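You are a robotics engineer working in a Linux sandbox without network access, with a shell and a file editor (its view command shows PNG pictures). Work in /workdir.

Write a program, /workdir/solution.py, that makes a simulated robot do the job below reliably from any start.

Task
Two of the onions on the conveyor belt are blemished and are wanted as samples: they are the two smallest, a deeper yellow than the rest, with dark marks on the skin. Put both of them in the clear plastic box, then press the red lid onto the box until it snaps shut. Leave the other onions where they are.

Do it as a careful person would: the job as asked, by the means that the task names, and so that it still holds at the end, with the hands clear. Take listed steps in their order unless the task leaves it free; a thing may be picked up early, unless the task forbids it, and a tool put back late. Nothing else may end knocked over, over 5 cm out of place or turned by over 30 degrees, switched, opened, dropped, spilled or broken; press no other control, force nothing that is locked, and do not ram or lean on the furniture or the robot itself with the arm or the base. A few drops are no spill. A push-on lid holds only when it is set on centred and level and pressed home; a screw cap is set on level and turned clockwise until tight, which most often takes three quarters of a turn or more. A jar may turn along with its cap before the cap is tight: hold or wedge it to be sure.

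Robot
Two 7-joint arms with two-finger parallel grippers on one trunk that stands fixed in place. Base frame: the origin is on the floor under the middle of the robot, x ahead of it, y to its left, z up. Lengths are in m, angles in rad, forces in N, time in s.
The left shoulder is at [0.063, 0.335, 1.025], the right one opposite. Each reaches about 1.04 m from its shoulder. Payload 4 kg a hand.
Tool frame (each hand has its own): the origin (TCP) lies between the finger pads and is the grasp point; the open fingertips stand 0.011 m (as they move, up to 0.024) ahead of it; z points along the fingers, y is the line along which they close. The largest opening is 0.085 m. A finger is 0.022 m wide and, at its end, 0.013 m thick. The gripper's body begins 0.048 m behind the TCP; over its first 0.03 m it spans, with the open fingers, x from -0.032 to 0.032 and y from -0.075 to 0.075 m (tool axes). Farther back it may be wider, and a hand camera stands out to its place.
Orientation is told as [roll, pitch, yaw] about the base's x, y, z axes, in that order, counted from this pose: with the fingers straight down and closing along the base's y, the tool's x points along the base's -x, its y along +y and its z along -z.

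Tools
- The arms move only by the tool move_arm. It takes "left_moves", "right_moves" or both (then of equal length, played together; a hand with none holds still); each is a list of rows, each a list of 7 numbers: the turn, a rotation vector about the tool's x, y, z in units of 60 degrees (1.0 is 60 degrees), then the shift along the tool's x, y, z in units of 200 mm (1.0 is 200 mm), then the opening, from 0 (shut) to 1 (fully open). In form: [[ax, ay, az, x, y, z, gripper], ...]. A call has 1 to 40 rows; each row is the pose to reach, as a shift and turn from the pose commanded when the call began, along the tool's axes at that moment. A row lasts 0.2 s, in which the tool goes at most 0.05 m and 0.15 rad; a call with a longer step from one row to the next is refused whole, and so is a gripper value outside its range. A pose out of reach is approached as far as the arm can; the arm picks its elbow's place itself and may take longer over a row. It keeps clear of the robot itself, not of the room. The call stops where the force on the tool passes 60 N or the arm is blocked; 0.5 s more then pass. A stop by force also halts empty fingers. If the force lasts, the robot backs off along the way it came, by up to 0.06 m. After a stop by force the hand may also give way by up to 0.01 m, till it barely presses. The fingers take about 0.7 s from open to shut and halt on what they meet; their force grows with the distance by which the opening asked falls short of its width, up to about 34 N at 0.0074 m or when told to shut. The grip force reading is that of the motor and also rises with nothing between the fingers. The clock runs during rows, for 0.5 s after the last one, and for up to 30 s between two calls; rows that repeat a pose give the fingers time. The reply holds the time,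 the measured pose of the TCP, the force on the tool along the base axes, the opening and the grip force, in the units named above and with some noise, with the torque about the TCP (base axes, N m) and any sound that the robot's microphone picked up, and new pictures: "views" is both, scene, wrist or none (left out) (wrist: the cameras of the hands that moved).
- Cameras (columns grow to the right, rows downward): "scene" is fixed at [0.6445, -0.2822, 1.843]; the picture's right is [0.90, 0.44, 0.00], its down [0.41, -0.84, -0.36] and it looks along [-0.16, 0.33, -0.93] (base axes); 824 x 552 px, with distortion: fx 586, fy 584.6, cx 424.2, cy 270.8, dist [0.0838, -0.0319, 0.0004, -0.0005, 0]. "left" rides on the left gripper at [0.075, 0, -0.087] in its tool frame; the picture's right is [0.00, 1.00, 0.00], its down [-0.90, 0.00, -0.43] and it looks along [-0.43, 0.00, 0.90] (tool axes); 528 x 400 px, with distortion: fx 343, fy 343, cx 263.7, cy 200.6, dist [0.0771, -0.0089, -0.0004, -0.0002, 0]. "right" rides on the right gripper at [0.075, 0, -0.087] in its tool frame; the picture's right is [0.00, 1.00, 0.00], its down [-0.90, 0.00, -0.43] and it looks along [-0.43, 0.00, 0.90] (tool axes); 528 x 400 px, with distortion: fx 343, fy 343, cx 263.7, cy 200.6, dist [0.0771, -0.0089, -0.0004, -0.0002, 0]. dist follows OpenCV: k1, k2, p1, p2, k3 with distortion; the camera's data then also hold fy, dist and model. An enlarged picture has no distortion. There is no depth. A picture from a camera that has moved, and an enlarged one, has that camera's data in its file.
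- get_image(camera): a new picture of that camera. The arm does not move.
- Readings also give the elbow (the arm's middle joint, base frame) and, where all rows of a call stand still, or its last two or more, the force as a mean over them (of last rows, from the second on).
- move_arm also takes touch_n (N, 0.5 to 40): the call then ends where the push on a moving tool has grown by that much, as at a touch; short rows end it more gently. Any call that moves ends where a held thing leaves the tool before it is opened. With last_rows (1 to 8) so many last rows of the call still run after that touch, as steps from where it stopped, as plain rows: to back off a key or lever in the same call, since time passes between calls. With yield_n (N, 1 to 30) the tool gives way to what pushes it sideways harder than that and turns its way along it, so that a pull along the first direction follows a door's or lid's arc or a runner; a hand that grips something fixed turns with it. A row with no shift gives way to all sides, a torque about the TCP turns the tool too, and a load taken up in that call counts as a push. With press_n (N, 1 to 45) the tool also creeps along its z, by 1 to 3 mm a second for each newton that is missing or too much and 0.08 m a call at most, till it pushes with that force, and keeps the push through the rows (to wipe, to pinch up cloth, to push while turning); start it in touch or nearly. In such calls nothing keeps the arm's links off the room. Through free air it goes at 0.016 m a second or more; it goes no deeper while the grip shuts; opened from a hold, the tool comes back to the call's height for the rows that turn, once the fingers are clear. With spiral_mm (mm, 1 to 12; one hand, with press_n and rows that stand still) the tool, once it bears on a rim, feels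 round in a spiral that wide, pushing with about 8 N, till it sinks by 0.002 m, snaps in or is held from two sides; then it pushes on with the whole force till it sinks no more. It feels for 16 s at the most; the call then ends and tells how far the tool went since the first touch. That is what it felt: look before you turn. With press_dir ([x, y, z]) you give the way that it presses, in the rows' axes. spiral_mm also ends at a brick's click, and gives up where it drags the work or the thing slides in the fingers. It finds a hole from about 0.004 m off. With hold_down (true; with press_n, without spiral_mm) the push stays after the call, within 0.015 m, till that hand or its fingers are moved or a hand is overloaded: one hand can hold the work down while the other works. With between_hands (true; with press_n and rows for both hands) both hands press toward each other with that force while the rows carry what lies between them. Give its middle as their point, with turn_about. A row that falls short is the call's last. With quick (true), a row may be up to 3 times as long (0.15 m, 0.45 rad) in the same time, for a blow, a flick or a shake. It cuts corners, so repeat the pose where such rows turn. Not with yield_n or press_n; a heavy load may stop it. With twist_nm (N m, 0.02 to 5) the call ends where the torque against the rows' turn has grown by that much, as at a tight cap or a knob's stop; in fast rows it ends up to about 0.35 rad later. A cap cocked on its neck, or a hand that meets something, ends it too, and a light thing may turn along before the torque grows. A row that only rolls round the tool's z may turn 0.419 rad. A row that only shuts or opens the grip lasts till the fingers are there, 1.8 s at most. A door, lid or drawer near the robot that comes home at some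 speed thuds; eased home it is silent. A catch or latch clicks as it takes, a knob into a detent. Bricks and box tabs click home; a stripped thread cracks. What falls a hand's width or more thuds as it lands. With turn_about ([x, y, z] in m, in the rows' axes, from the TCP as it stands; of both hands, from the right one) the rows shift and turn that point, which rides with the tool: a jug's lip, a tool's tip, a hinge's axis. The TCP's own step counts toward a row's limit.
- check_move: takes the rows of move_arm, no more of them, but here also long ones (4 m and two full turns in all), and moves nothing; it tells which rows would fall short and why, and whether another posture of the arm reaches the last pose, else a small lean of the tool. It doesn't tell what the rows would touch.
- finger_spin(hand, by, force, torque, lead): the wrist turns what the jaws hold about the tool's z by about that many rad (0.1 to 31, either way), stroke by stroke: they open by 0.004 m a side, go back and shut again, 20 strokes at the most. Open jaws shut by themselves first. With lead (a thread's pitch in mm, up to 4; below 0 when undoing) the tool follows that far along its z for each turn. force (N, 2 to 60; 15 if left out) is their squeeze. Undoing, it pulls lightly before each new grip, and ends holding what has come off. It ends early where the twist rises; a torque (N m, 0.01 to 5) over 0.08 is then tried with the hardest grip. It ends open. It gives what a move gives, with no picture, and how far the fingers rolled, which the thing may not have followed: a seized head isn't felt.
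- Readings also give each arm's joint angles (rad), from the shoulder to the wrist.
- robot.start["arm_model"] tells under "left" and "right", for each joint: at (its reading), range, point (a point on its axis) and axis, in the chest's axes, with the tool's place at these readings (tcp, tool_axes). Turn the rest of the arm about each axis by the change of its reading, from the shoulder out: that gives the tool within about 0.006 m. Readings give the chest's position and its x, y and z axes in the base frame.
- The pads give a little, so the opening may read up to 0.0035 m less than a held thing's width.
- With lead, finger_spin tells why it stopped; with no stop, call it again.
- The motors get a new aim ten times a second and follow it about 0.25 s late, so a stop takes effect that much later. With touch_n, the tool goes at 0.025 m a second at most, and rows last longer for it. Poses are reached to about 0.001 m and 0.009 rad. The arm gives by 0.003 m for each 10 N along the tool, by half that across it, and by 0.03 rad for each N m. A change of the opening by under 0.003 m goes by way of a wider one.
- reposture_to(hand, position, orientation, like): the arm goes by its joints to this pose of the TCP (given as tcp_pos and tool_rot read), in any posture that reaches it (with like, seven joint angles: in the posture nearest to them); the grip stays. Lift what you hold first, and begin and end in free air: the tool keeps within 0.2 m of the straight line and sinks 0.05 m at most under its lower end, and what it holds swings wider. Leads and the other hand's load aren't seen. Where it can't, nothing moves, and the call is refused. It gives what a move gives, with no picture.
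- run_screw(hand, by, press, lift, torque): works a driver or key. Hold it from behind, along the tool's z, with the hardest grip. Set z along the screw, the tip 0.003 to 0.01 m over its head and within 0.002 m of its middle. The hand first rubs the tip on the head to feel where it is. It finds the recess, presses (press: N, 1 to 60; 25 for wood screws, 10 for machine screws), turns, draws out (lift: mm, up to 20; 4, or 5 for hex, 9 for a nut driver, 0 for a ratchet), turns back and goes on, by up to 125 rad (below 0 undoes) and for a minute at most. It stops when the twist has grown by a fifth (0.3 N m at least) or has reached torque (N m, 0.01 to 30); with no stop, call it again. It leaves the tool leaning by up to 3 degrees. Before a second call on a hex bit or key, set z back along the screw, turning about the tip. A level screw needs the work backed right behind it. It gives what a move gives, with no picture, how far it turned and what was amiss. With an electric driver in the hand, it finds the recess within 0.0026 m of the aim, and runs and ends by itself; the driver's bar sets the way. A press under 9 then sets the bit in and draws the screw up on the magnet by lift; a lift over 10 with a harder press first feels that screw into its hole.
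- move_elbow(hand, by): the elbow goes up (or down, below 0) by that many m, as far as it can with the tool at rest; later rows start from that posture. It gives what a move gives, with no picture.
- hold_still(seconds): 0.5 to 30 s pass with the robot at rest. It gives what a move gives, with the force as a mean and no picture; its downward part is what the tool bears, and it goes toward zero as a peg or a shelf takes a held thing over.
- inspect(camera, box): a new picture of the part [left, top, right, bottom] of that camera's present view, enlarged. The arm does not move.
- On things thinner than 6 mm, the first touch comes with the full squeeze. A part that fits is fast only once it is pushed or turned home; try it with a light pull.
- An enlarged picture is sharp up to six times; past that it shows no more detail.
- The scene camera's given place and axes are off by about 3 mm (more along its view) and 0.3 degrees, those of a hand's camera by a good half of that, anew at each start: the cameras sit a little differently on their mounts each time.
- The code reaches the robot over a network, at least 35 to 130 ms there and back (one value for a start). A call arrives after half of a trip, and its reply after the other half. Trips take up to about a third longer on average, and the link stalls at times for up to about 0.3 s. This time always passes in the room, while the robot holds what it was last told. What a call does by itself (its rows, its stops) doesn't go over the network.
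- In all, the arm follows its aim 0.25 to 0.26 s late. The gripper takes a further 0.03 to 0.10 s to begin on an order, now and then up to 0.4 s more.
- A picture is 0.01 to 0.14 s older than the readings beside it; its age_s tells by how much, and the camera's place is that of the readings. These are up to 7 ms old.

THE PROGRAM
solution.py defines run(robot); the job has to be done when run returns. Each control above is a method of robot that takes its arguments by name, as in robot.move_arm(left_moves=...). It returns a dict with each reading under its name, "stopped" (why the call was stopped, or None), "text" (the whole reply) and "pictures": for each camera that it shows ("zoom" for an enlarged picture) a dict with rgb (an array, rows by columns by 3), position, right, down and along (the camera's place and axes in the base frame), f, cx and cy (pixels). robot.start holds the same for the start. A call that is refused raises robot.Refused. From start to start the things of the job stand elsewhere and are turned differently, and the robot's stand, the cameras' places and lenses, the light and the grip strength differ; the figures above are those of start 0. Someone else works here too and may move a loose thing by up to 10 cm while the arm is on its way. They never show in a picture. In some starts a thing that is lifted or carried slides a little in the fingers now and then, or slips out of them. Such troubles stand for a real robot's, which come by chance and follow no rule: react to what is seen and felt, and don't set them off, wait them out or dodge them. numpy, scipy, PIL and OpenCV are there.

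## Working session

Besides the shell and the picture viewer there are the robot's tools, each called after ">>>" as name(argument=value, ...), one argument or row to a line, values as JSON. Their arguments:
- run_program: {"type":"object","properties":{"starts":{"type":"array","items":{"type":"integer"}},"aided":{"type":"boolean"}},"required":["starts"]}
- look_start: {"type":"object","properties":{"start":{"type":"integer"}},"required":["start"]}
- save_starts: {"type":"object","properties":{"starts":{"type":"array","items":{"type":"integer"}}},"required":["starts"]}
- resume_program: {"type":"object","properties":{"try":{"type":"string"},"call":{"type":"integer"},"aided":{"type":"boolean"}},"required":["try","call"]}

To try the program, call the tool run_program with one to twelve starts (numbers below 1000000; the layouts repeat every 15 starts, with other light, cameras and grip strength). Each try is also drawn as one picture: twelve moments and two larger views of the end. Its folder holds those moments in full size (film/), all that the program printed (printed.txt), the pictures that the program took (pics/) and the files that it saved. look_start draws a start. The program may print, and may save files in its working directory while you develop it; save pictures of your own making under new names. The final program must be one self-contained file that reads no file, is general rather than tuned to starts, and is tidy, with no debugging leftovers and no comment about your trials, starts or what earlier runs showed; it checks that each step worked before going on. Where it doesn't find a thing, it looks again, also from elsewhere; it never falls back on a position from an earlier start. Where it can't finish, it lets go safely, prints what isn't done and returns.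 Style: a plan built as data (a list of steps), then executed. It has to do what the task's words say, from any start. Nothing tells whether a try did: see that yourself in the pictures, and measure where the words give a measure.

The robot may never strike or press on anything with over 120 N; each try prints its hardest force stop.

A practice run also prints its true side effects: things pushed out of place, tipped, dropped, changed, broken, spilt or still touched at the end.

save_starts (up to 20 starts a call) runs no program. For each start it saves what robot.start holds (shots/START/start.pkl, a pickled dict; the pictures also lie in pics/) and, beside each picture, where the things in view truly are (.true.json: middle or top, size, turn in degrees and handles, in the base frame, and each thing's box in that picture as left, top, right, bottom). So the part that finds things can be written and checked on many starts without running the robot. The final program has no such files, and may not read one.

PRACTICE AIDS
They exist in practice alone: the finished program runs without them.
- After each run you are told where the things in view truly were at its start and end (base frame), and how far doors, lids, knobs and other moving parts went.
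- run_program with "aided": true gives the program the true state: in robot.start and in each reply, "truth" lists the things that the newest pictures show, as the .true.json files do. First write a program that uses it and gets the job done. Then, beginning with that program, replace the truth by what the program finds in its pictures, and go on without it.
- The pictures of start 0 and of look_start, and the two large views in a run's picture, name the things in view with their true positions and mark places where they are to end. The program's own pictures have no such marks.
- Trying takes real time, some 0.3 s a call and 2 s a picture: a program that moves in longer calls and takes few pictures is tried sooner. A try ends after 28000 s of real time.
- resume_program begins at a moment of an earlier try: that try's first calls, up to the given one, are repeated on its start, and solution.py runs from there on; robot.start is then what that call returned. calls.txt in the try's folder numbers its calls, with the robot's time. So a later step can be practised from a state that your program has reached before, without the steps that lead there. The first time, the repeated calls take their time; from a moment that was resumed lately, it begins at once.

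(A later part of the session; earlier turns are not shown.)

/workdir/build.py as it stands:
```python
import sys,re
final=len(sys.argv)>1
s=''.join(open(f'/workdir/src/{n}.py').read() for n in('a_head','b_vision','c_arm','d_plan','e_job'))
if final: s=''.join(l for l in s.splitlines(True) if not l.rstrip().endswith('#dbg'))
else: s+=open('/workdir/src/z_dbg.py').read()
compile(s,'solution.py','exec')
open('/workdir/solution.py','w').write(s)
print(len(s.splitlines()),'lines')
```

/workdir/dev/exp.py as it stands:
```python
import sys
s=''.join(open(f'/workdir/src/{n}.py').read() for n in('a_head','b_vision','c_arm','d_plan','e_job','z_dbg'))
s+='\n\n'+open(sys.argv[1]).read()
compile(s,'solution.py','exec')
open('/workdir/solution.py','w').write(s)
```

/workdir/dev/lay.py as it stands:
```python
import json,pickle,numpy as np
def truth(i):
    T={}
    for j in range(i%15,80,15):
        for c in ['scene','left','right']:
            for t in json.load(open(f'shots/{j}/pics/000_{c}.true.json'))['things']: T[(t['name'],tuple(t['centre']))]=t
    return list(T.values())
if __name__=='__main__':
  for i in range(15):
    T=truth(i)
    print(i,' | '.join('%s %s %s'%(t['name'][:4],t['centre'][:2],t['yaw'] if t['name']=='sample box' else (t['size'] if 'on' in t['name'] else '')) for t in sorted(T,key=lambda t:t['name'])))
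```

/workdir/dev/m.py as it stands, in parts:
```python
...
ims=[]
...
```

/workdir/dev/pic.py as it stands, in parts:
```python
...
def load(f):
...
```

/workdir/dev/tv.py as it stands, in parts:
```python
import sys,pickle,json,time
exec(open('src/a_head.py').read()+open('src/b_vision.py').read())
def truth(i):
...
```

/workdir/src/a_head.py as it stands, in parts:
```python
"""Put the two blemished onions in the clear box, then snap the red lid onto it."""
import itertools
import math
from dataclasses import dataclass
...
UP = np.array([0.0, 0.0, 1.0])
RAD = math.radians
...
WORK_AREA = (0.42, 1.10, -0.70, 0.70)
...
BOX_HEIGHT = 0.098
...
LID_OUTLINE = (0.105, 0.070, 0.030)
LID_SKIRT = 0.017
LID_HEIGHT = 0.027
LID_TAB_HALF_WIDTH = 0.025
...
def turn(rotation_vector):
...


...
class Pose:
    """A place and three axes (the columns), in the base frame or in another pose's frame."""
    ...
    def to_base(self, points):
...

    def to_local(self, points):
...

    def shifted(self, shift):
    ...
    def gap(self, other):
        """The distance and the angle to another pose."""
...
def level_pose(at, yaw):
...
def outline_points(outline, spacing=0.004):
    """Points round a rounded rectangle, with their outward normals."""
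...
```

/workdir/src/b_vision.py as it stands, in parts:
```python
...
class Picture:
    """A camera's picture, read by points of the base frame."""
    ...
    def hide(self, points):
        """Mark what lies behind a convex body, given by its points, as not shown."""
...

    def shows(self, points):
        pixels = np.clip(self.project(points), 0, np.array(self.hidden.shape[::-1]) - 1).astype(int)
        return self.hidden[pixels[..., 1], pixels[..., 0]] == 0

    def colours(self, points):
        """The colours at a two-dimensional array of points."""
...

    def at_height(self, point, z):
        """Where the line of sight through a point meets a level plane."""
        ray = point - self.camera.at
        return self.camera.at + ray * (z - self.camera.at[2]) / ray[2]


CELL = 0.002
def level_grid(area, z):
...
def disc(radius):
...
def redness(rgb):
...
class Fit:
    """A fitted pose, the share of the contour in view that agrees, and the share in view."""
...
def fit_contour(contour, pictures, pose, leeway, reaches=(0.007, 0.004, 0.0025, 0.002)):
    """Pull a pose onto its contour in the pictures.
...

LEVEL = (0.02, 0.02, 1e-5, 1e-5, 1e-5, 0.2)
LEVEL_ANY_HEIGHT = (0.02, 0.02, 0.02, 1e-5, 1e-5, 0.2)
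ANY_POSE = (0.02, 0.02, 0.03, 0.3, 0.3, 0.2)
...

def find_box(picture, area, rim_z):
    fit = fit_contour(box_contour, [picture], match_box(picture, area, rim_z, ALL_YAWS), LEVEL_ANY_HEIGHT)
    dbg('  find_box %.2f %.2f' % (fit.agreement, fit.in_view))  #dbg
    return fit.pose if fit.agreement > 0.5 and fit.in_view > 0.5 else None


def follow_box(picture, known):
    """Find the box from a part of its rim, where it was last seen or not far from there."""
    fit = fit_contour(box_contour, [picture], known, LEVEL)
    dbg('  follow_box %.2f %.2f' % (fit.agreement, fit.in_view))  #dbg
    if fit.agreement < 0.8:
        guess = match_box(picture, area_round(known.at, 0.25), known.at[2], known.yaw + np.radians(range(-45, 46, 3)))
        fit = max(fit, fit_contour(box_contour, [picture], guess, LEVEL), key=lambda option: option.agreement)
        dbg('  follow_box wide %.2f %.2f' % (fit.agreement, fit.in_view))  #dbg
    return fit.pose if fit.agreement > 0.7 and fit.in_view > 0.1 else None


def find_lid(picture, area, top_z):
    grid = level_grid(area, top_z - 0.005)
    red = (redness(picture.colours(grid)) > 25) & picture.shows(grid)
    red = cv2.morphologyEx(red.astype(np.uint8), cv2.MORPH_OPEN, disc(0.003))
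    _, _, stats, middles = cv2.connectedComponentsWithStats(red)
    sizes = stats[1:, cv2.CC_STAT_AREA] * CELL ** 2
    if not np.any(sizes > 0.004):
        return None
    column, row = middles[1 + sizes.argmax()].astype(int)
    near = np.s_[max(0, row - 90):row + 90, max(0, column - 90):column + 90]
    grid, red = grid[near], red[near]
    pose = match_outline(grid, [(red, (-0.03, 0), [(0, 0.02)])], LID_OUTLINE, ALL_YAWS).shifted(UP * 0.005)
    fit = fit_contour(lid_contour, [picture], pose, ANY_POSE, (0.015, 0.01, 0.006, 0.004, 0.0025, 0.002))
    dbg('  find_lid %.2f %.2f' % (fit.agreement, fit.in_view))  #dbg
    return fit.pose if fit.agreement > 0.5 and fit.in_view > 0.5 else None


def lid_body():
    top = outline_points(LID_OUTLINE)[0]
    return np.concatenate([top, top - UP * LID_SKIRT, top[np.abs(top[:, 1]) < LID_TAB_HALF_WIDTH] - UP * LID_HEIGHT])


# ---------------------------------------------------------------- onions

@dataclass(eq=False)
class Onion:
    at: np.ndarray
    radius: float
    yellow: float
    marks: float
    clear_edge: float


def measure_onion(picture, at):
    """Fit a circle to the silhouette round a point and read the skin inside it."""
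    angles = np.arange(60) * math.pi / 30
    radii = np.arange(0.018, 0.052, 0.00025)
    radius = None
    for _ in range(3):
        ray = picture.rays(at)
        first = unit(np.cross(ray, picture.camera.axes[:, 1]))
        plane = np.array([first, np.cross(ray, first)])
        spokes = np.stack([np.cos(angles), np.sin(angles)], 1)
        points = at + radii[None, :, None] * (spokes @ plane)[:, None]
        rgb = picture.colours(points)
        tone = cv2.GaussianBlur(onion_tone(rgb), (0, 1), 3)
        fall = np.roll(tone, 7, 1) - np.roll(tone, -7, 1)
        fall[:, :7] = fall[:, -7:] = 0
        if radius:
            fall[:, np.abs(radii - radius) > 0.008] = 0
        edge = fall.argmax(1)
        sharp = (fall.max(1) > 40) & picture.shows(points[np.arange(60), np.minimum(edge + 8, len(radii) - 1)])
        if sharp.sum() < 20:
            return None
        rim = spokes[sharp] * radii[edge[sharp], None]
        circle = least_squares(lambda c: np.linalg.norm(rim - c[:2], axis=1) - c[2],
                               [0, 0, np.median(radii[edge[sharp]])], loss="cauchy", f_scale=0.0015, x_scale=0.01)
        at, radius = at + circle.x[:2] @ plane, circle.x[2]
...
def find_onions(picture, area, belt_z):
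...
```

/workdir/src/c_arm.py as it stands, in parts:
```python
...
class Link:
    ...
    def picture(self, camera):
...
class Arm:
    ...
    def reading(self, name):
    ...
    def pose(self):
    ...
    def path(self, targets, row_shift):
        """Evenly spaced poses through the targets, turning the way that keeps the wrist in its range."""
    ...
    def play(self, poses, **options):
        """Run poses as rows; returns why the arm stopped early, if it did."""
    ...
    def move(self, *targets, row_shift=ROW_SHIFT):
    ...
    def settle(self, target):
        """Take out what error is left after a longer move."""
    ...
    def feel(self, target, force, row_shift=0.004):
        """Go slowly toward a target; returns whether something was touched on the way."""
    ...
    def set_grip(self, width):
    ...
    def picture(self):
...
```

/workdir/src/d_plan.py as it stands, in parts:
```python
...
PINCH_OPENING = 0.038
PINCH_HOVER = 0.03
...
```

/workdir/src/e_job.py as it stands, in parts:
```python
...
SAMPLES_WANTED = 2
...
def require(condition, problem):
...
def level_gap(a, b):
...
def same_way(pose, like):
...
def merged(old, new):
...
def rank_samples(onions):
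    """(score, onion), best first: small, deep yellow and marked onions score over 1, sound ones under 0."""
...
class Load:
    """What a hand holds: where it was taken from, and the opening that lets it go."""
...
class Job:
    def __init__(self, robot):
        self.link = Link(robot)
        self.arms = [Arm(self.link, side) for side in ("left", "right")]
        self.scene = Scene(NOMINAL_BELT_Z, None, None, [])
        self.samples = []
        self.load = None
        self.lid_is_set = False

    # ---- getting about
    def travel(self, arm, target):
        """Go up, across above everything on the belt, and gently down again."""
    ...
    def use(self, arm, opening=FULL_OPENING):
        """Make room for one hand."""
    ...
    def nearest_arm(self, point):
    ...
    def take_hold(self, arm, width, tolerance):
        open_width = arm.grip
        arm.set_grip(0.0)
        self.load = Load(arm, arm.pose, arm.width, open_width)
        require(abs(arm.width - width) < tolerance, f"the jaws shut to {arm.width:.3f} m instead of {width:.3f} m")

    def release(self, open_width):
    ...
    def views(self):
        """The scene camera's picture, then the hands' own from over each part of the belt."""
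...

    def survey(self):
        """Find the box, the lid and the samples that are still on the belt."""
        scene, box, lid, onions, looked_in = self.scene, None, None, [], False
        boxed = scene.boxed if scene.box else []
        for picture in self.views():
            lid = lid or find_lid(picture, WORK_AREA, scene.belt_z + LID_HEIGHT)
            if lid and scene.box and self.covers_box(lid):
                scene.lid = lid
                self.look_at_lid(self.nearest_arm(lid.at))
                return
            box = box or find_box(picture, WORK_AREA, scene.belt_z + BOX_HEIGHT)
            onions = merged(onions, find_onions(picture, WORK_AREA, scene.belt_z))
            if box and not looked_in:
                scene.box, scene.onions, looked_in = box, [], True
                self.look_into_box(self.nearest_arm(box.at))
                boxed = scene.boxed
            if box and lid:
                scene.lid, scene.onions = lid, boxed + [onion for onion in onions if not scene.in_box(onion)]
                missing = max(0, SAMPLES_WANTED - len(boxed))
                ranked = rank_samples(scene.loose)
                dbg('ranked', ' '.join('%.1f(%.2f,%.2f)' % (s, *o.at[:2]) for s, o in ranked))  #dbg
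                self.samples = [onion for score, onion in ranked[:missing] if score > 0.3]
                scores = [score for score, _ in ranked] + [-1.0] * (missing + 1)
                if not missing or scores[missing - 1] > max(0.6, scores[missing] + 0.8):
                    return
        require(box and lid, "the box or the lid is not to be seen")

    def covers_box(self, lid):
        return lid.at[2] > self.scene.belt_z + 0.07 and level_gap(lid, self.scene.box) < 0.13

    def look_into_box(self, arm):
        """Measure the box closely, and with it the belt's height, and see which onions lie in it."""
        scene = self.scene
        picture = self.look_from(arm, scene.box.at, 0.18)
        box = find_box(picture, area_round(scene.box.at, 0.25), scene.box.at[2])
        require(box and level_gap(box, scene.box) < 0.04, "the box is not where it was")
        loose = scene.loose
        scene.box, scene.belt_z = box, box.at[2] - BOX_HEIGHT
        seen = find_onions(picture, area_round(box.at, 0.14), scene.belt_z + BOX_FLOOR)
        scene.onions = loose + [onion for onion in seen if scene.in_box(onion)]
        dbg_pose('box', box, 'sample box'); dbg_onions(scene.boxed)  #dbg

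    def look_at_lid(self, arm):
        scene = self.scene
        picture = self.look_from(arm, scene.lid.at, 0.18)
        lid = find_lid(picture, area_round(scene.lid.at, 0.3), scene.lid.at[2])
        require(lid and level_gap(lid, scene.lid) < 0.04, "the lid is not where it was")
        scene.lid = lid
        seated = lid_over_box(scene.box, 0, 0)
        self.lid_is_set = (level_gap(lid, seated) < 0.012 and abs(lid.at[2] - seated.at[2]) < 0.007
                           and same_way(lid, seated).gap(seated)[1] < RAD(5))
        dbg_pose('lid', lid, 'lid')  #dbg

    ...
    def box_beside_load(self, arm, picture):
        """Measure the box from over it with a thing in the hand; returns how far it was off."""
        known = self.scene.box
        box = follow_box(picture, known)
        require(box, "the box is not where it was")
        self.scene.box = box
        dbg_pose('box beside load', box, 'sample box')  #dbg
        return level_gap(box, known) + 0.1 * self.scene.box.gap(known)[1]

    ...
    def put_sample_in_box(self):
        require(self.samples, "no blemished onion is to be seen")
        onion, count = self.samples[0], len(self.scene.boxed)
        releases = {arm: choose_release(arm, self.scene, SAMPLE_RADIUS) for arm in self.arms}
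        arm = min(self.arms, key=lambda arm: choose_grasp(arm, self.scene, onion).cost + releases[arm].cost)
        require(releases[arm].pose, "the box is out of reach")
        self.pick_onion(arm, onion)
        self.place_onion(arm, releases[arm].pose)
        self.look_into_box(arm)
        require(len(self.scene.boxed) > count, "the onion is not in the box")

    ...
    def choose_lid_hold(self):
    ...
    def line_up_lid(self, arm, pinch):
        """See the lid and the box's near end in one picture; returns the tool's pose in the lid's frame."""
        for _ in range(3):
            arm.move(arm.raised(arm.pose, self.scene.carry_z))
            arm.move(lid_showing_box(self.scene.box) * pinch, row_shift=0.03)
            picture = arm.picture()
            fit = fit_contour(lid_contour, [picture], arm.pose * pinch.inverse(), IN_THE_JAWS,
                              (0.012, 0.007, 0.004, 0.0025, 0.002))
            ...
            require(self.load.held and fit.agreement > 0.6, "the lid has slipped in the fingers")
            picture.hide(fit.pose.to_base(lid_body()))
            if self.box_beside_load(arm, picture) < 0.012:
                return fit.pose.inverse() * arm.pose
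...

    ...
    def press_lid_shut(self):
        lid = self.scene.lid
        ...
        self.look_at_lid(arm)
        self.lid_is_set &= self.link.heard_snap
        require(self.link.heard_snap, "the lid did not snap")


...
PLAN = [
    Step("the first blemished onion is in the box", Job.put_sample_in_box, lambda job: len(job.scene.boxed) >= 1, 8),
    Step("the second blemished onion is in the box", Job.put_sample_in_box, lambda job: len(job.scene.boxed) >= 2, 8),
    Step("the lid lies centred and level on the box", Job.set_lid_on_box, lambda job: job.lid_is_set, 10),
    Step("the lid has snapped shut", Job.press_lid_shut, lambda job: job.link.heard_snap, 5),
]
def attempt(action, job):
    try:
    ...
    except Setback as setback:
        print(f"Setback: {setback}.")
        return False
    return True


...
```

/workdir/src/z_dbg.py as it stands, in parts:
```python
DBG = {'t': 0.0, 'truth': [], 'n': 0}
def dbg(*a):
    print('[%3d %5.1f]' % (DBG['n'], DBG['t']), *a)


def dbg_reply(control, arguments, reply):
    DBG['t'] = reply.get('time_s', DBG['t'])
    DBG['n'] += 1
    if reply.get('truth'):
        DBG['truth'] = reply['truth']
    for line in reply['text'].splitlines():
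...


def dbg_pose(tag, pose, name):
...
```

```bash
cd /workdir && cat > dev/x_pinch.py <<'E'
def rel(job,arm,tag):
    job.link.picture(arm.side)
    for t in DBG['truth']:
        if t['name']=='lid':
            print('  %-8s'%tag,'t %.1f'%DBG['t'],'z %.4f'%arm.pose.at[2],'lid in tool',np.round(1000*arm.pose.to_local(np.array(t['centre'])),1),'tilt',t['tilt'],'w',arm.reading('opening'),'g',arm.reading('finger_force'),'Fz',arm.reading('ft_force')[2],'T',arm.reading('torque'))
def run(robot):
    job=Job(robot)
    job.survey()
    for k in range(2):
        try:
            job.look_at_lid(job.choose_lid_hold().arm)
            hold=job.choose_lid_hold()
            arm = job.use(hold.arm, PINCH_OPENING)
            job.travel(arm, (hold.lid * hold.pinch).shifted(UP * PINCH_HOVER))
            fit = fit_contour(lid_contour, [arm.picture()], hold.lid, LEVEL)
            target = fit.pose * hold.pinch
            arm.move(target.shifted(UP * 0.015)); arm.settle(target.shifted(UP * 0.015))
            arm.feel(target.shifted(UP * -0.012), 2, 0.0015)
            rel(job,arm,'touch')
            arm.set_grip(0); rel(job,arm,'shut'); p=arm.pose
            arm.move(p.shifted(UP*0.01),row_shift=0.005); rel(job,arm,'up10')
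            arm.move(p.shifted(UP*0.03),row_shift=0.01); rel(job,arm,'up30')
            arm.play([arm.pose]*15); rel(job,arm,'wait')
            arm.move(p.shifted(UP*0.06),row_shift=0.03); rel(job,arm,'up60')
            arm.move(p.shifted(UP*0.02),row_shift=0.04); rel(job,arm,'dn20')
            arm.move(p.shifted(UP*0.06),row_shift=0.04); rel(job,arm,'up60')
            arm.move(p.shifted(UP*0.003),row_shift=0.02); rel(job,arm,'dn3')
            arm.set_grip(PINCH_OPENING)
        except Setback as e: print(e); rel(job,arm,'lost')
E
python3 - <<'E'
s=open('/workdir/src/z_dbg.py').read()
s=s.replace("""    print('[%3d %5.1f]' % (DBG['n'], DBG['t']), *a)
""","""    with open('log.txt', 'a') as f:
        print('[%3d %5.1f]' % (DBG['n'], DBG['t']), *a, file=f)
""")
s=s.replace("DBG['t'] = reply.get('time_s', DBG['t'])","DBG['t'] = reply.get('time_s', DBG['t'])")
open('/workdir/src/z_dbg.py','w').write(s)
s=open('/workdir/src/e_job.py').read()
s=s.replace("""        print(f"Setback: {setback}.")
""","""        print(f"Setback: {setback}.")
        dbg('SETBACK', setback)  #dbg
""")
open('/workdir/src/e_job.py','w').write(s)
E
python3 dev/exp.py dev/x_pinch.py
```

```text
(no output)
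```

>>> run_program(
  starts=[7,2,4,6],
  aided=true,
)

```text
start 7: the program ran to its end; ended at 99 s after 60 calls; force stops 0; side effects: none; picture: runs/019_start7/film.png
truly, at the start (base frame, m): blemished onion middle [0.681, 0.31, 0.882], turned 138.0 degrees; sample box middle [0.549, 0.131, 0.899], turned -117.0 degrees; blemished onion middle [0.817, -0.041, 0.882], turned -168.0 degrees; lid middle [0.59, -0.138, 0.868], turned 0.0 degrees; onion middle [0.728, 0.212, 0.885], turned 0.0 degrees
truly, at the end (base frame, m): blemished onion middle [0.681, 0.31, 0.882], turned 138.0 degrees; sample box middle [0.549, 0.131, 0.899], turned -117.0 degrees; blemished onion middle [0.817, -0.041, 0.882], turned -168.0 degrees; lid middle [0.592, -0.138, 0.868], turned 0.0 degrees; onion middle [0.674, -0.298, 0.883], turned 0.0 degrees; onion middle [0.816, -0.312, 0.886], turned 0.0 degrees; onion middle [0.815, 0.066, 0.887], turned 0.0 degrees; onion middle [0.728, 0.212, 0.885], turned 0.0 degrees
  touch    t 50.5 z 0.8957 lid in tool [ -0.8 -97.3  27.5] tilt 0 w 0.0388 g 0.3 Fz -0.6 T [0.0, -0.02, -0.01]
  shut     t 52.2 z 0.8971 lid in tool [ -1.9 -99.2  28.9] tilt 0 w 0.0119 g 41.9 Fz 2.9 T [-0.01, 0.03, -0.01]
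  up10     t 53.6 z 0.9059 lid in tool [ -1.2 -98.9  28.6] tilt 0 w 0.0119 g 41.7 Fz -0.1 T [0.0, 0.04, 0.0]
  up30     t 55.0 z 0.9262 lid in tool [ -1.1 -98.4  28.5] tilt 0 w 0.0119 g 41.5 Fz 0.1 T [0.05, 0.07, 0.02]
  wait     t 58.8 z 0.9270 lid in tool [ -1.1 -98.5  28.3] tilt 0 w 0.0119 g 41.4 Fz -0.8 T [0.0, 0.07, -0.03]
  up60     t 60.1 z 0.9561 lid in tool [ -1.4 -98.6  28.6] tilt 0 w 0.0119 g 41.4 Fz -1.0 T [0.0, 0.06, 0.0]
  dn20     t 61.1 z 0.9170 lid in tool [ -1.2 -98.6  28.5] tilt 0 w 0.0119 g 41.9 Fz -0.8 T [0.0, 0.07, -0.01]
  up60     t 62.3 z 0.9570 lid in tool [ -1.2 -99.1  29.2] tilt 0 w 0.0119 g 41.7 Fz -0.5 T [0.02, 0.02, 0.01]
  dn3      t 63.7 z 0.9003 lid in tool [ -1.5 -98.7  29.4] tilt 0 w 0.0119 g 41.9 Fz -0.5 T [0.03, 0.07, -0.01]
  touch    t 84.3 z 0.8958 lid in tool [ -1.1 -98.1  27.8] tilt 0 w 0.0385 g 0.5 Fz 1.0 T [0.04, -0.01, -0.01]
  shut     t 85.9 z 0.8972 lid in tool [ -0.4 -99.3  29.3] tilt 0 w 0.012 g 41.9 Fz 3.4 T [0.0, -0.04, -0.04]
  up10     t 87.3 z 0.9057 lid in tool [ -1.  -98.8  29.2] tilt 0 w 0.012 g 41.8 Fz -0.9 T [0.01, 0.0, 0.04]
  up30     t 88.8 z 0.9266 lid in tool [ -0.5 -99.2  28.8] tilt 0 w 0.012 g 41.8 Fz -0.5 T [0.01, 0.02, -0.01]
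  wait     t 92.6 z 0.9266 lid in tool [ -0.5 -99.1  28.8] tilt 0 w 0.012 g 41.9 Fz -0.6 T [-0.02, 0.05, 0.0]
  up60     t 93.8 z 0.9568 lid in tool [ -0.8 -98.7  29. ] tilt 0 w 0.012 g 41.9 Fz -0.5 T [0.03, 0.08, 0.05]
  dn20     t 94.8 z 0.9190 lid in tool [ -1.2 -98.3  28.6] tilt 1 w 0.012 g 41.1 Fz -0.7 T [-0.03, 0.07, 0.0]
  up60     t 95.8 z 0.9566 lid in tool [ -1.  -98.3  28.9] tilt 0 w 0.012 g 41.3 Fz 0.3 T [0.06, 0.02, 0.01]
  dn3      t 97.2 z 0.8991 lid in tool [ -0.8 -98.2  28.6] tilt 0 w 0.012 g 42.2 Fz -0.2 T [-0.01, 0.05, 0.01]

start 2: the program ran to its end; ended at 96 s after 60 calls; force stops 0; side effects: none; picture: runs/019_start2/film.png
truly, at the start (base frame, m): blemished onion middle [0.77, 0.13, 0.882], turned -67.0 degrees; sample box middle [0.622, 0.308, 0.899], turned -68.0 degrees; blemished onion middle [0.878, -0.027, 0.882], turned 46.0 degrees; lid middle [0.64, -0.038, 0.868], turned 0.0 degrees
truly, at the end (base frame, m): blemished onion middle [0.77, 0.13, 0.882], turned -67.0 degrees; sample box middle [0.622, 0.308, 0.899], turned -68.0 degrees; blemished onion middle [0.878, -0.027, 0.882], turned 46.0 degrees; lid middle [0.639, -0.038, 0.868], turned 0.0 degrees; onion middle [0.724, -0.198, 0.883], turned 0.0 degrees; onion middle [0.866, -0.212, 0.886], turned 0.0 degrees; onion middle [0.865, 0.166, 0.887], turned 0.0 degrees; onion middle [0.858, -0.291, 0.881], turned 0.0 degrees; onion middle [0.778, 0.312, 0.885], turned 0.0 degrees
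  touch    t 47.5 z 0.8958 lid in tool [ -1.  -96.9  26.9] tilt 0 w 0.0378 g 0.0 Fz 0.6 T [-0.01, -0.01, 0.01]
  shut     t 49.2 z 0.8974 lid in tool [ -1.3 -99.1  28.5] tilt 0 w 0.0118 g 34.6 Fz 2.2 T [-0.06, -0.15, 0.01]
  up10     t 50.6 z 0.9066 lid in tool [ -0.7 -99.2  27.5] tilt 0 w 0.0118 g 34.2 Fz 0.0 T [0.02, 0.07, 0.02]
  up30     t 52.1 z 0.9257 lid in tool [ -2.3 -97.3  56.8] tilt 0 w 0.0 g 27.5 Fz 0.3 T [0.0, 0.02, -0.01]
  wait     t 53.0 z 0.9253 lid in tool [ -2.3 -97.2  56.4] tilt 0 w 0.0 g 27.4 Fz 0.1 T [0.0, -0.01, 0.0]
  up60     t 54.2 z 0.9588 lid in tool [ -1.  -99.1  89.9] tilt 0 w 0.0 g 27.4 Fz -0.5 T [-0.02, 0.02, 0.01]
  dn20     t 55.5 z 0.9161 lid in tool [ -0.5 -95.2  47.1] tilt 0 w 0.0 g 27.3 Fz -0.1 T [0.04, 0.01, -0.01]
  up60     t 56.8 z 0.9581 lid in tool [ -0.8 -95.6  89.4] tilt 0 w 0.0 g 27.6 Fz -0.4 T [0.01, 0.0, 0.0]
  dn3      t 58.2 z 0.9007 lid in tool [ -3.7 -95.6  32. ] tilt 0 w 0.0 g 27.3 Fz -0.6 T [0.03, 0.02, 0.02]
  touch    t 80.3 z 0.8956 lid in tool [ -0.2 -95.8  27.2] tilt 0 w 0.0382 g 0.0 Fz -0.2 T [-0.02, 0.01, 0.01]
  shut     t 81.9 z 0.8973 lid in tool [ -1.3 -99.3  28.3] tilt 0 w 0.012 g 33.2 Fz 4.0 T [0.04, 0.11, -0.01]
  up10     t 83.4 z 0.9040 lid in tool [ -1.1 -98.8  28. ] tilt 0 w 0.012 g 34.1 Fz 0.2 T [-0.02, 0.03, -0.01]
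  up30     t 84.8 z 0.9274 lid in tool [ -0.3 -99.2  27.5] tilt 0 w 0.012 g 33.5 Fz -0.2 T [0.0, 0.05, -0.01]
  wait     t 88.7 z 0.9272 lid in tool [ -0.5 -99.3  28.2] tilt 0 w 0.012 g 33.1 Fz -1.1 T [0.01, 0.06, 0.01]
  up60     t 90.0 z 0.9580 lid in tool [ -0.8 -99.2  28. ] tilt 0 w 0.012 g 33.9 Fz -0.2 T [0.0, 0.05, -0.01]
  dn20     t 91.2 z 0.9170 lid in tool [ -0.6 -99.1  28. ] tilt 0 w 0.012 g 33.9 Fz 0.0 T [-0.01, 0.07, -0.01]
  up60     t 92.5 z 0.9582 lid in tool [ -1.1 -99.2  28.2] tilt 0 w 0.012 g 33.7 Fz -0.9 T [-0.02, 0.02, 0.03]
  dn3      t 94.0 z 0.8995 lid in tool [ -1.  -98.6  28.5] tilt 0 w 0.012 g 34.2 Fz 0.0 T [-0.03, 0.03, 0.0]

start 4: the program ran to its end; ended at 99 s after 58 calls; force stops 0; side effects: none; picture: runs/019_start4/film.png
truly, at the start (base frame, m): blemished onion middle [0.78, 0.367, 0.882], turned -95.0 degrees; sample box middle [0.689, 0.029, 0.899], turned -172.0 degrees; blemished onion middle [0.818, -0.212, 0.882], turned -153.0 degrees; lid middle [0.64, -0.169, 0.868], turned 0.0 degrees
truly, at the end (base frame, m): blemished onion middle [0.78, 0.367, 0.882], turned -95.0 degrees; sample box middle [0.689, 0.029, 0.899], turned -172.0 degrees; blemished onion middle [0.818, -0.212, 0.882], turned -153.0 degrees; lid middle [0.64, -0.169, 0.868], turned 0.0 degrees; onion middle [0.724, -0.329, 0.883], turned 0.0 degrees; onion middle [0.866, -0.343, 0.886], turned 0.0 degrees; onion middle [0.865, 0.035, 0.887], turned 0.0 degrees; onion middle [0.858, -0.422, 0.881], turned 0.0 degrees; onion middle [0.778, 0.182, 0.885], turned 0.0 degrees
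  touch    t 49.3 z 0.8957 lid in tool [ 1.7 97.5 27.2] tilt 0 w 0.0378 g 0.0 Fz 0.5 T [0.01, 0.01, 0.01]
  shut     t 50.9 z 0.8973 lid in tool [ 1.5 98.5 29. ] tilt 0 w 0.0124 g 28.0 Fz 2.6 T [-0.01, 0.03, 0.01]
  up10     t 52.4 z 0.9055 lid in tool [ 1.6 98.7 28.8] tilt 0 w 0.0124 g 28.7 Fz -1.0 T [0.0, 0.03, 0.01]
  up30     t 53.8 z 0.9265 lid in tool [ 1.6 99.4 28.8] tilt 0 w 0.0124 g 28.9 Fz 0.7 T [0.01, 0.07, 0.03]
  wait     t 57.6 z 0.9266 lid in tool [ 1.5 99.1 28.8] tilt 1 w 0.0124 g 28.8 Fz 0.2 T [-0.02, 0.07, -0.01]
  up60     t 58.9 z 0.9570 lid in tool [ 1.3 98.6 28.8] tilt 0 w 0.0124 g 29.1 Fz -1.2 T [0.0, 0.03, 0.0]
  dn20     t 59.9 z 0.9180 lid in tool [ 1.5 98.5 28.9] tilt 0 w 0.0124 g 29.5 Fz -1.1 T [-0.03, 0.06, -0.03]
  up60     t 60.9 z 0.9573 lid in tool [ 0.9 98.4 28.5] tilt 0 w 0.0124 g 28.8 Fz 0.5 T [0.03, 0.04, -0.01]
  dn3      t 62.4 z 0.9003 lid in tool [ 1.5 99.2 29.1] tilt 0 w 0.0124 g 28.7 Fz -1.0 T [0.01, 0.02, 0.01]
  touch    t 84.1 z 0.8957 lid in tool [ 1.9 98.6 27. ] tilt 0 w 0.0387 g 0.7 Fz 0.2 T [0.04, 0.02, 0.03]
  shut     t 85.8 z 0.8973 lid in tool [ 1.5 98.2 29. ] tilt 0 w 0.0122 g 28.4 Fz 3.0 T [0.03, 0.0, -0.02]
  up10     t 87.2 z 0.9059 lid in tool [ 2.  98.5 28. ] tilt 0 w 0.0122 g 28.3 Fz -0.7 T [-0.01, 0.08, -0.02]
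  up30     t 88.9 z 0.9277 lid in tool [ 0.8 98.7 28.6] tilt 0 w 0.0122 g 28.8 Fz -0.7 T [0.0, 0.06, 0.01]
  wait     t 92.8 z 0.9278 lid in tool [ 1.2 99.5 28.6] tilt 0 w 0.0122 g 28.5 Fz -1.2 T [-0.02, 0.07, -0.01]
  up60     t 93.8 z 0.9574 lid in tool [ 1.2 98.7 28.4] tilt 0 w 0.0122 g 28.6 Fz -0.2 T [0.0, 0.04, -0.01]
  dn20     t 95.0 z 0.9165 lid in tool [ 0.9 98.7 28.3] tilt 0 w 0.0122 g 28.7 Fz -0.6 T [-0.01, 0.05, 0.02]
  up60     t 96.3 z 0.9568 lid in tool [ 1.8 98.9 28.6] tilt 1 w 0.0122 g 28.8 Fz -0.9 T [0.0, 0.06, -0.01]
  dn3      t 97.7 z 0.9002 lid in tool [ 1.4 99.3 29. ] tilt 0 w 0.0122 g 29.1 Fz -0.5 T [0.01, 0.07, -0.01]

start 6: the program ran to its end; ended at 103 s after 60 calls; force stops 0; side effects: none; picture: runs/019_start6/film.png
truly, at the start (base frame, m): blemished onion middle [0.606, 0.127, 0.882], turned 89.0 degrees; sample box middle [0.596, -0.096, 0.899], turned 166.0 degrees; blemished onion middle [0.776, -0.33, 0.882], turned -28.0 degrees; lid middle [0.59, -0.279, 0.868], turned 0.0 degrees; onion middle [0.674, -0.439, 0.883], turned 0.0 degrees
truly, at the end (base frame, m): blemished onion middle [0.606, 0.127, 0.882], turned 89.0 degrees; sample box middle [0.596, -0.096, 0.899], turned 166.0 degrees; blemished onion middle [0.776, -0.33, 0.882], turned -28.0 degrees; lid middle [0.592, -0.279, 0.868], turned 0.0 degrees; onion middle [0.674, -0.439, 0.883], turned 0.0 degrees; onion middle [0.816, -0.453, 0.886], turned 0.0 degrees; onion middle [0.815, -0.075, 0.887], turned 0.0 degrees; onion middle [0.808, -0.532, 0.881], turned 0.0 degrees; onion middle [0.728, 0.072, 0.885], turned 0.0 degrees
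  touch    t 48.1 z 0.8955 lid in tool [-0.6 98.2 27.5] tilt 0 w 0.0379 g 0.0 Fz 0.4 T [0.03, 0.0, 0.01]
  shut     t 49.9 z 0.8972 lid in tool [-1.  98.9 29.4] tilt 0 w 0.0118 g 34.4 Fz 5.5 T [-0.15, -0.13, 0.08]
  up10     t 51.5 z 0.9048 lid in tool [-0.7 99.  28.8] tilt 0 w 0.0118 g 35.0 Fz -0.5 T [-0.02, 0.02, 0.03]
  up30     t 53.1 z 0.9283 lid in tool [-0.6 98.5 29.3] tilt 0 w 0.0118 g 34.9 Fz -0.4 T [0.01, 0.0, 0.0]
  wait     t 57.1 z 0.9282 lid in tool [-0.6 98.4 29.2] tilt 0 w 0.0118 g 35.1 Fz -0.2 T [0.02, 0.07, -0.01]
  up60     t 58.3 z 0.9576 lid in tool [-0.4 99.  28.9] tilt 0 w 0.0118 g 34.8 Fz -0.5 T [0.0, 0.01, 0.0]
  dn20     t 59.6 z 0.9174 lid in tool [-1.3 98.7 28.7] tilt 0 w 0.0118 g 34.4 Fz -0.3 T [0.03, 0.07, 0.02]
  up60     t 60.8 z 0.9568 lid in tool [-1.5 99.2 29.1] tilt 0 w 0.0118 g 34.9 Fz -1.2 T [-0.02, 0.02, -0.01]
  dn3      t 62.4 z 0.8989 lid in tool [-0.7 99.  29.3] tilt 1 w 0.0118 g 34.0 Fz -0.1 T [-0.02, 0.07, -0.02]
  touch    t 86.4 z 0.8956 lid in tool [-0.4 97.6 28. ] tilt 0 w 0.0381 g 0.2 Fz 0.6 T [0.01, 0.04, 0.04]
  shut     t 88.2 z 0.8972 lid in tool [ 0.  98.6 29.6] tilt 0 w 0.0121 g 34.8 Fz 4.1 T [-0.05, 0.02, 0.01]
  up10     t 89.7 z 0.9051 lid in tool [ 0.4 98.6 29.3] tilt 0 w 0.0121 g 35.0 Fz -0.7 T [0.0, 0.03, 0.01]
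  up30     t 91.3 z 0.9270 lid in tool [-0.6 98.5 29.2] tilt 0 w 0.0121 g 35.3 Fz -1.3 T [-0.02, 0.07, -0.01]
  wait     t 95.3 z 0.9268 lid in tool [-0.4 98.5 29. ] tilt 0 w 0.0121 g 34.8 Fz -0.6 T [-0.02, 0.03, 0.04]
  up60     t 96.7 z 0.9571 lid in tool [ 0.  98.2 29.3] tilt 0 w 0.0121 g 34.4 Fz -0.4 T [-0.02, 0.07, 0.02]
  dn20     t 97.9 z 0.9162 lid in tool [-0.2 99.1 28.9] tilt 0 w 0.0121 g 34.7 Fz -0.4 T [-0.03, 0.08, -0.02]
  up60     t 99.3 z 0.9578 lid in tool [-0.1 98.9 29.5] tilt 0 w 0.0121 g 34.8 Fz -1.3 T [-0.02, 0.03, 0.0]
  dn3      t 100.9 z 0.9006 lid in tool [-0.3 98.5 28.6] tilt 0 w 0.0121 g 35.1 Fz 0.0 T [-0.01, 0.08, 0.01]
```

```bash
cd /workdir && ls runs/016_start3/pics/*.png runs/016_start4/pics/*.png | xargs -n1 basename | tr '\n' ' '; python3 - <<'E'
import glob
a=sorted(glob.glob('/workdir/runs/016_start3/pics/*.png'))[3:]
b=sorted(glob.glob('/workdir/runs/016_start4/pics/*.png'))[3:]
import subprocess
subprocess.run(['python3','dev/m.py','dev/a.png','3','360']+[f[9:] for f in [a[5],a[8],a[9]]+b[12:18]])
E
```

```text
000_left.png 000_right.png 000_scene.png 007_scene.png 010_left.png 014_right.png 018_right.png 026_right.png 035_right.png 041_left.png 045_left.png 053_left.png 062_scene.png 065_left.png 068_left.png 071_left.png 079_left.png 087_left.png 091_right.png 094_right.png 102_right.png 112_right.png 117_left.png 123_left.png 000_left.png 000_right.png 000_scene.png 006_scene.png 009_left.png 013_right.png 017_right.png 025_right.png 034_right.png 038_left.png 042_left.png 050_left.png 058_left.png 063_right.png 067_right.png 078_scene.png 080_right.png 083_scene.png 085_right.png 087_right.png 091_right.png 099_right.png 110_right.png 115_left.png 121_left.png 
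```

View /workdir/dev/a.png

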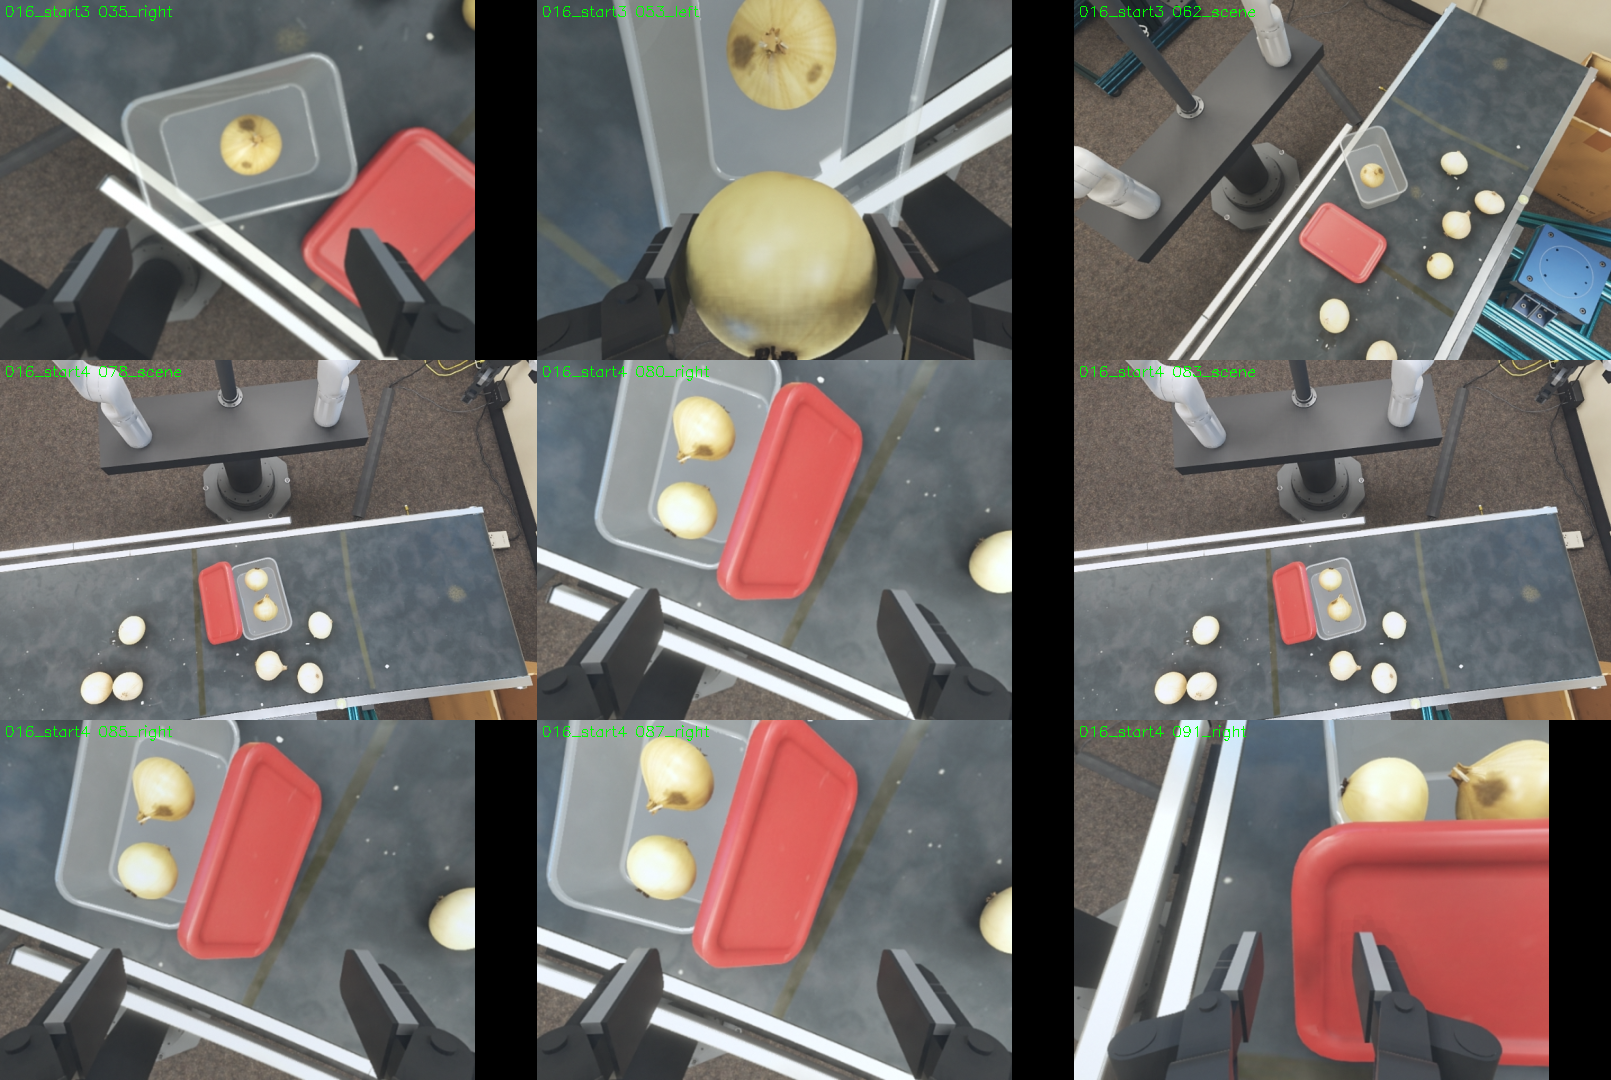

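```bash
cd /workdir && python3 - <<'E'
def sub(f,a,b):
    s=open(f).read(); assert s.count(a)==1,(f,a,s.count(a)); open(f,'w').write(s.replace(a,b))
def between(f,a,b,new):
    s=open(f).read(); i=s.index(a); j=s.index(b,i); open(f,'w').write(s[:i]+new+s[j:])
V='src/b_vision.py'; J='src/e_job.py'
sub('src/a_head.py','import itertools\n','import copy\nimport itertools\n')
sub(V,'''    def shows(self, points):''','''    def without_lid(self):
        """The same picture, with all that is red marked as not shown."""
        other = copy.copy(self)
        red = cv2.morphologyEx((redness(self.rgb) > 25).astype(np.uint8), cv2.MORPH_OPEN, np.ones((3, 3)))
        other.hidden = self.hidden | cv2.dilate(red, np.ones((5, 5)))
        return other

    def shows(self, points):''')
sub(V,'''    def at_height(self, point, z):
        """Where the line of sight through a point meets a level plane."""
        ray = point - self.camera.at
        return self.camera.at + ray * (z - self.camera.at[2]) / ray[2]
''','''    def at_height(self, points, z):
        """Where the lines of sight through points meet a level plane."""
        rays = points - self.camera.at
        return self.camera.at + rays * (z - self.camera.at[2]) / rays[..., 2:]
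''')
sub(V,'''def find_box(picture, area, rim_z):
''','''def find_box(picture, area, rim_z):
    picture = picture.without_lid()
''')
sub(V,'''    fit = fit_contour(box_contour, [picture], known, LEVEL)
''','''    picture = picture.without_lid()
    fit = fit_contour(box_contour, [picture], known, LEVEL)
''')
between(V,'def find_lid(','# ---------------------------------------------------------------- onions','''def lid_body():
    top = outline_points(LID_OUTLINE)[0]
    return np.concatenate([top - UP * 0.002, top - UP * LID_SKIRT,
                           top[np.abs(top[:, 1]) < LID_TAB_HALF_WIDTH] - UP * LID_HEIGHT])


def match_lid(picture, area, top_z):
    """Poses, level or tilted, whose silhouette spans the largest red patch; the best comes first."""
    grid = level_grid(area, top_z)
    visible = picture.shows(grid).astype(np.uint8)
    red = cv2.morphologyEx((redness(picture.colours(grid)) > 25) * visible, cv2.MORPH_OPEN, disc(0.003))
    _, labels, stats, _ = cv2.connectedComponentsWithStats(red)
    sizes = stats[1:, cv2.CC_STAT_AREA] * CELL ** 2
    if not np.any(sizes > 0.004):
        return []
    patch = labels == 1 + sizes.argmax()
    points, near_hidden = grid[patch], cv2.erode(visible, disc(0.006), borderValue=0)[patch] == 0
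    angles = np.arange(48) * math.pi / 24
    directions = np.array([np.cos(angles), np.sin(angles), np.zeros(48)])
    spans = points @ directions
    cut_off, spans = near_hidden[spans.argmax(0)], spans.max(0) + CELL / 2
    long_axis = np.linalg.eigh(np.cov(points[:, :2].T))[1][:, 1]
    start, body = level_pose(points.mean(0), math.atan2(long_axis[1], long_axis[0])), lid_body()

    def misses(change):
        pose = start * Pose(change[:3], turn(change[3:]))
        miss = (picture.at_height(pose.to_base(body), top_z) @ directions).max(0) - spans
        return np.append(np.where(cut_off, np.minimum(miss, 0), miss), change[2:5] * (0.02, 0.002, 0.002))

    turns = [(0, 0, 0), (0.7, 0, 0), (-0.7, 0, 0), (0, 0.5, 0), (0, -0.5, 0), (0.5, 0, 1.5), (-0.5, 0, 1.5)]
    found = sorted((least_squares(misses, [0, 0, 0, *rotation], x_scale=[0.01] * 3 + [0.1] * 3, max_nfev=30)
                    for rotation in turns), key=lambda result: result.cost)
    poses = [start * Pose(result.x[:3], turn(result.x[3:])) for result in found]
    return [pose for pose in poses if pose.axes[2, 2] > 0.2]


def find_lid(picture, area, top_z):
    best = Fit(None, 0.0, 0.0)
    for guess in match_lid(picture, area, top_z):
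        fit = fit_contour(lid_contour, [picture], guess, ANY_POSE)
        if fit.in_view > 0.5 and fit.agreement > best.agreement:
            best = fit
        if best.agreement > 0.92:
            break
    dbg('  find_lid %.2f %.2f' % (best.agreement, best.in_view))  #dbg
    return best.pose if best.agreement > 0.55 else None


''')
sub(V,"LEVEL = (0.02, 0.02, 1e-5, 1e-5, 1e-5, 0.2)","LEVEL = (0.02, 0.02, 0.0005, 1e-5, 1e-5, 0.2)")
between(J,'    def survey(self):','    def covers_box(','''    def survey(self):
        """Find the lid, the box and the samples that are still on the belt."""
        scene, lid, box, onions = self.scene, None, None, []
        for picture in self.views():
            lid = lid or find_lid(picture, WORK_AREA, scene.belt_z + LID_HEIGHT)
            if lid and self.covers_box(lid):
                scene.lid = lid
                self.look_at_lid(self.nearest_arm(lid.at))
                return
            box = box or find_box(picture, WORK_AREA, scene.belt_z + BOX_HEIGHT)
            if box:
                scene.box, scene.belt_z = box, box.at[2] - BOX_HEIGHT
            scene.onions = onions = merged(onions, find_onions(picture, WORK_AREA, scene.belt_z))
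            if lid and box and self.single_out_samples(max(self.boxed, len(scene.boxed))):
                break
        require(lid and box, "the box or the lid is not to be seen")
        scene.lid = lid
        self.look_into_box(self.nearest_arm(box.at))
        self.single_out_samples(self.boxed)
        if self.boxed + len(self.samples) == SAMPLES_WANTED:
            self.sound = [onion for onion in scene.loose if onion not in self.samples]

    def single_out_samples(self, boxed):
        """Name the samples among the loose onions; returns whether they stand out beyond doubt."""
        missing = max(0, SAMPLES_WANTED - boxed)
        ranked = [(score, onion) for score, onion in rank_samples(self.scene.loose)
                  if all(level_gap(onion, other) > 0.025 for other in self.sound)]
        dbg('ranked', ' '.join('%.1f(%.2f,%.2f)' % (s, *o.at[:2]) for s, o in ranked))  #dbg
        self.samples = [onion for score, onion in ranked[:missing] if score > 0.3]
        scores = [score for score, _ in ranked] + [-1.0] * (missing + 1)
        return not missing or scores[missing - 1] > max(0.6, scores[missing] + 0.8)

''')
sub(J,"        return lid.at[2] > self.scene.belt_z + 0.07 and level_gap(lid, self.scene.box) < 0.13",
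"        return (self.boxed >= SAMPLES_WANTED and lid.at[2] > self.scene.belt_z + 0.07\n                and level_gap(lid, self.scene.box) < 0.14)")
sub(J,"""        self.samples = []
        self.load = None
        self.lid_is_set = False
""","""        self.samples, self.sound = [], []
        self.boxed = 0
        self.load = None
        self.lid_is_set = self.lid_is_shut = False
""")
sub(J,"""        dbg_pose('box', box, 'sample box')""","""        self.boxed = max(self.boxed, len(scene.boxed))
        dbg_pose('box', box, 'sample box')""")
sub(J,"onion, count = self.samples[0], len(self.scene.boxed)","onion, count = self.samples[0], self.boxed")
sub(J,"require(len(self.scene.boxed) > count,","require(self.boxed > count,")
sub(J,"lambda job: len(job.scene.boxed) >= 1","lambda job: job.boxed >= 1")
sub(J,"lambda job: len(job.scene.boxed) >= 2","lambda job: job.boxed >= 2")
sub(J,"lambda job: job.link.heard_snap","lambda job: job.lid_is_shut")
sub(J,"""        self.lid_is_set = (level_gap(lid, seated) < 0.012 and abs(lid.at[2] - seated.at[2]) < 0.007
                           and same_way(lid, seated).gap(seated)[1] < RAD(5))
""","""        self.lid_is_set = (abs(lid.at[2] - seated.at[2]) < 0.008 and lid.tilt < RAD(4) and (
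            self.link.heard_snap or level_gap(lid, seated) < 0.012 and same_way(lid, seated).gap(seated)[1] < RAD(5)))
""")
sub(J,"""        self.lid_is_set &= self.link.heard_snap
        require(self.link.heard_snap, "the lid did not snap")
""","""        self.lid_is_shut = self.lid_is_set = self.lid_is_set and self.link.heard_snap
        require(self.lid_is_shut, "the lid did not snap shut")
""")
sub(J,"""            picture.hide(fit.pose.to_base(lid_body()))
""","")
sub(J,"""        dbg_pose('box beside load', box, 'sample box')  #dbg
""","""        dbg_pose('box beside load', box, 'sample box'); dbg_held(arm)  #dbg
""")
sub(J,"""        self.load = Load(arm, arm.pose, arm.width, open_width)
""","""        self.load = Load(arm, arm.pose, arm.width, open_width)
        dbg('HOLD', arm.side, arm.width, arm.reading('finger_force'))  #dbg
""")
Z='src/z_dbg.py'
sub(Z,"""    if reply.get('truth'):
""","""    if control == 'get_image':
        import pickle
        keep = {k: v for k, v in reply.items() if k != 'pictures'}
        keep['camera'] = arguments['camera']
        keep['picture'] = {k: v for k, v in reply['pictures'][arguments['camera']].items() if k != 'rgb'}
        keep['png'] = cv2.imencode('.png', np.asarray(reply['pictures'][arguments['camera']]['rgb']))[1]
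        with open('p%03d.pkl' % DBG['n'], 'wb') as f:
            pickle.dump(keep, f)
    if reply.get('truth'):
""")
open(Z,'a').write('''

def dbg_held(arm):
    for t in DBG['truth']:
        e = arm.pose.to_local(np.array(t['centre']))
        if 'onion' in t['name'] and np.linalg.norm(e) < 0.04:
            dbg('  onion in tool', np.round(e * 1000, 1))
''')
E
cat > dev/tl.py <<'E'
import sys,pickle,time,glob; sys.path.insert(0,'dev')
from lay import truth
from pic import load
exec(''.join(open(f'src/{n}.py').read() for n in('a_head','b_vision','c_arm')))
dbg=lambda *a: print(*a,end=' ')
for f in ['runs/016_start4/pics/078_scene','runs/016_start4/pics/080_right','runs/016_start4/pics/085_right']+sorted(glob.glob('runs/016_start2/pics/*scene.png'))[1:]:
    t0=time.time(); l=find_lid(Picture(load(f)),WORK_AREA,0.877); print(f[-22:],l and (l.at.round(4),round(math.degrees(l.yaw),1),round(math.degrees(l.tilt),1)),'%.1f'%(time.time()-t0))
dbg=lambda *a:0
E=[]
for i in range(80):
    p=Picture(pickle.load(open(f'shots/{i}/start.pkl','rb'))['pictures']['scene']); t=[t for t in truth(i) if t['name']=='lid'][0]
    l=find_lid(p,WORK_AREA,0.877)
    if l is None: print(i,'none'); continue
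    E.append([*(1000*(l.at-[*t['centre'][:2],0.877])),(math.degrees(l.yaw)+90)%180-90,math.degrees(l.tilt)])
    if E[-1][-1]>5: print(i,np.round(E[-1],1))
print(np.std(E,0).round(1),np.abs(E).max(0).round(1))
E
python3 dev/tl.py; python3 build.py
```

```text
  find_lid 1.00 1.00 _start4/pics/078_scene (array([ 0.6814, -0.0918,  0.9156]), -175.3, 46.4) 0.6
  find_lid 1.00 1.00 _start4/pics/080_right (array([ 0.6849, -0.0914,  0.9104]), -175.5, 46.5) 0.4
  find_lid 1.00 1.00 _start4/pics/085_right (array([ 0.6848, -0.0911,  0.9105]), -175.6, 46.4) 0.5
  find_lid 1.00 1.00 rt2/pics/007_scene.png (array([ 0.6394, -0.0354,  0.8853]), -179.9, 0.5) 0.5
  find_lid 1.00 1.00 rt2/pics/077_scene.png (array([ 0.6246, -0.0367,  0.8855]), 179.3, 0.5) 0.5
  find_lid 1.00 1.00 rt2/pics/098_scene.png (array([0.619 , 0.3012, 0.9763]), 85.0, 5.9) 0.6
[3.6 4.1 3.7 0.2 1. ] [10.2 11.6 14.8  0.7  4.6]
1285 lines
```

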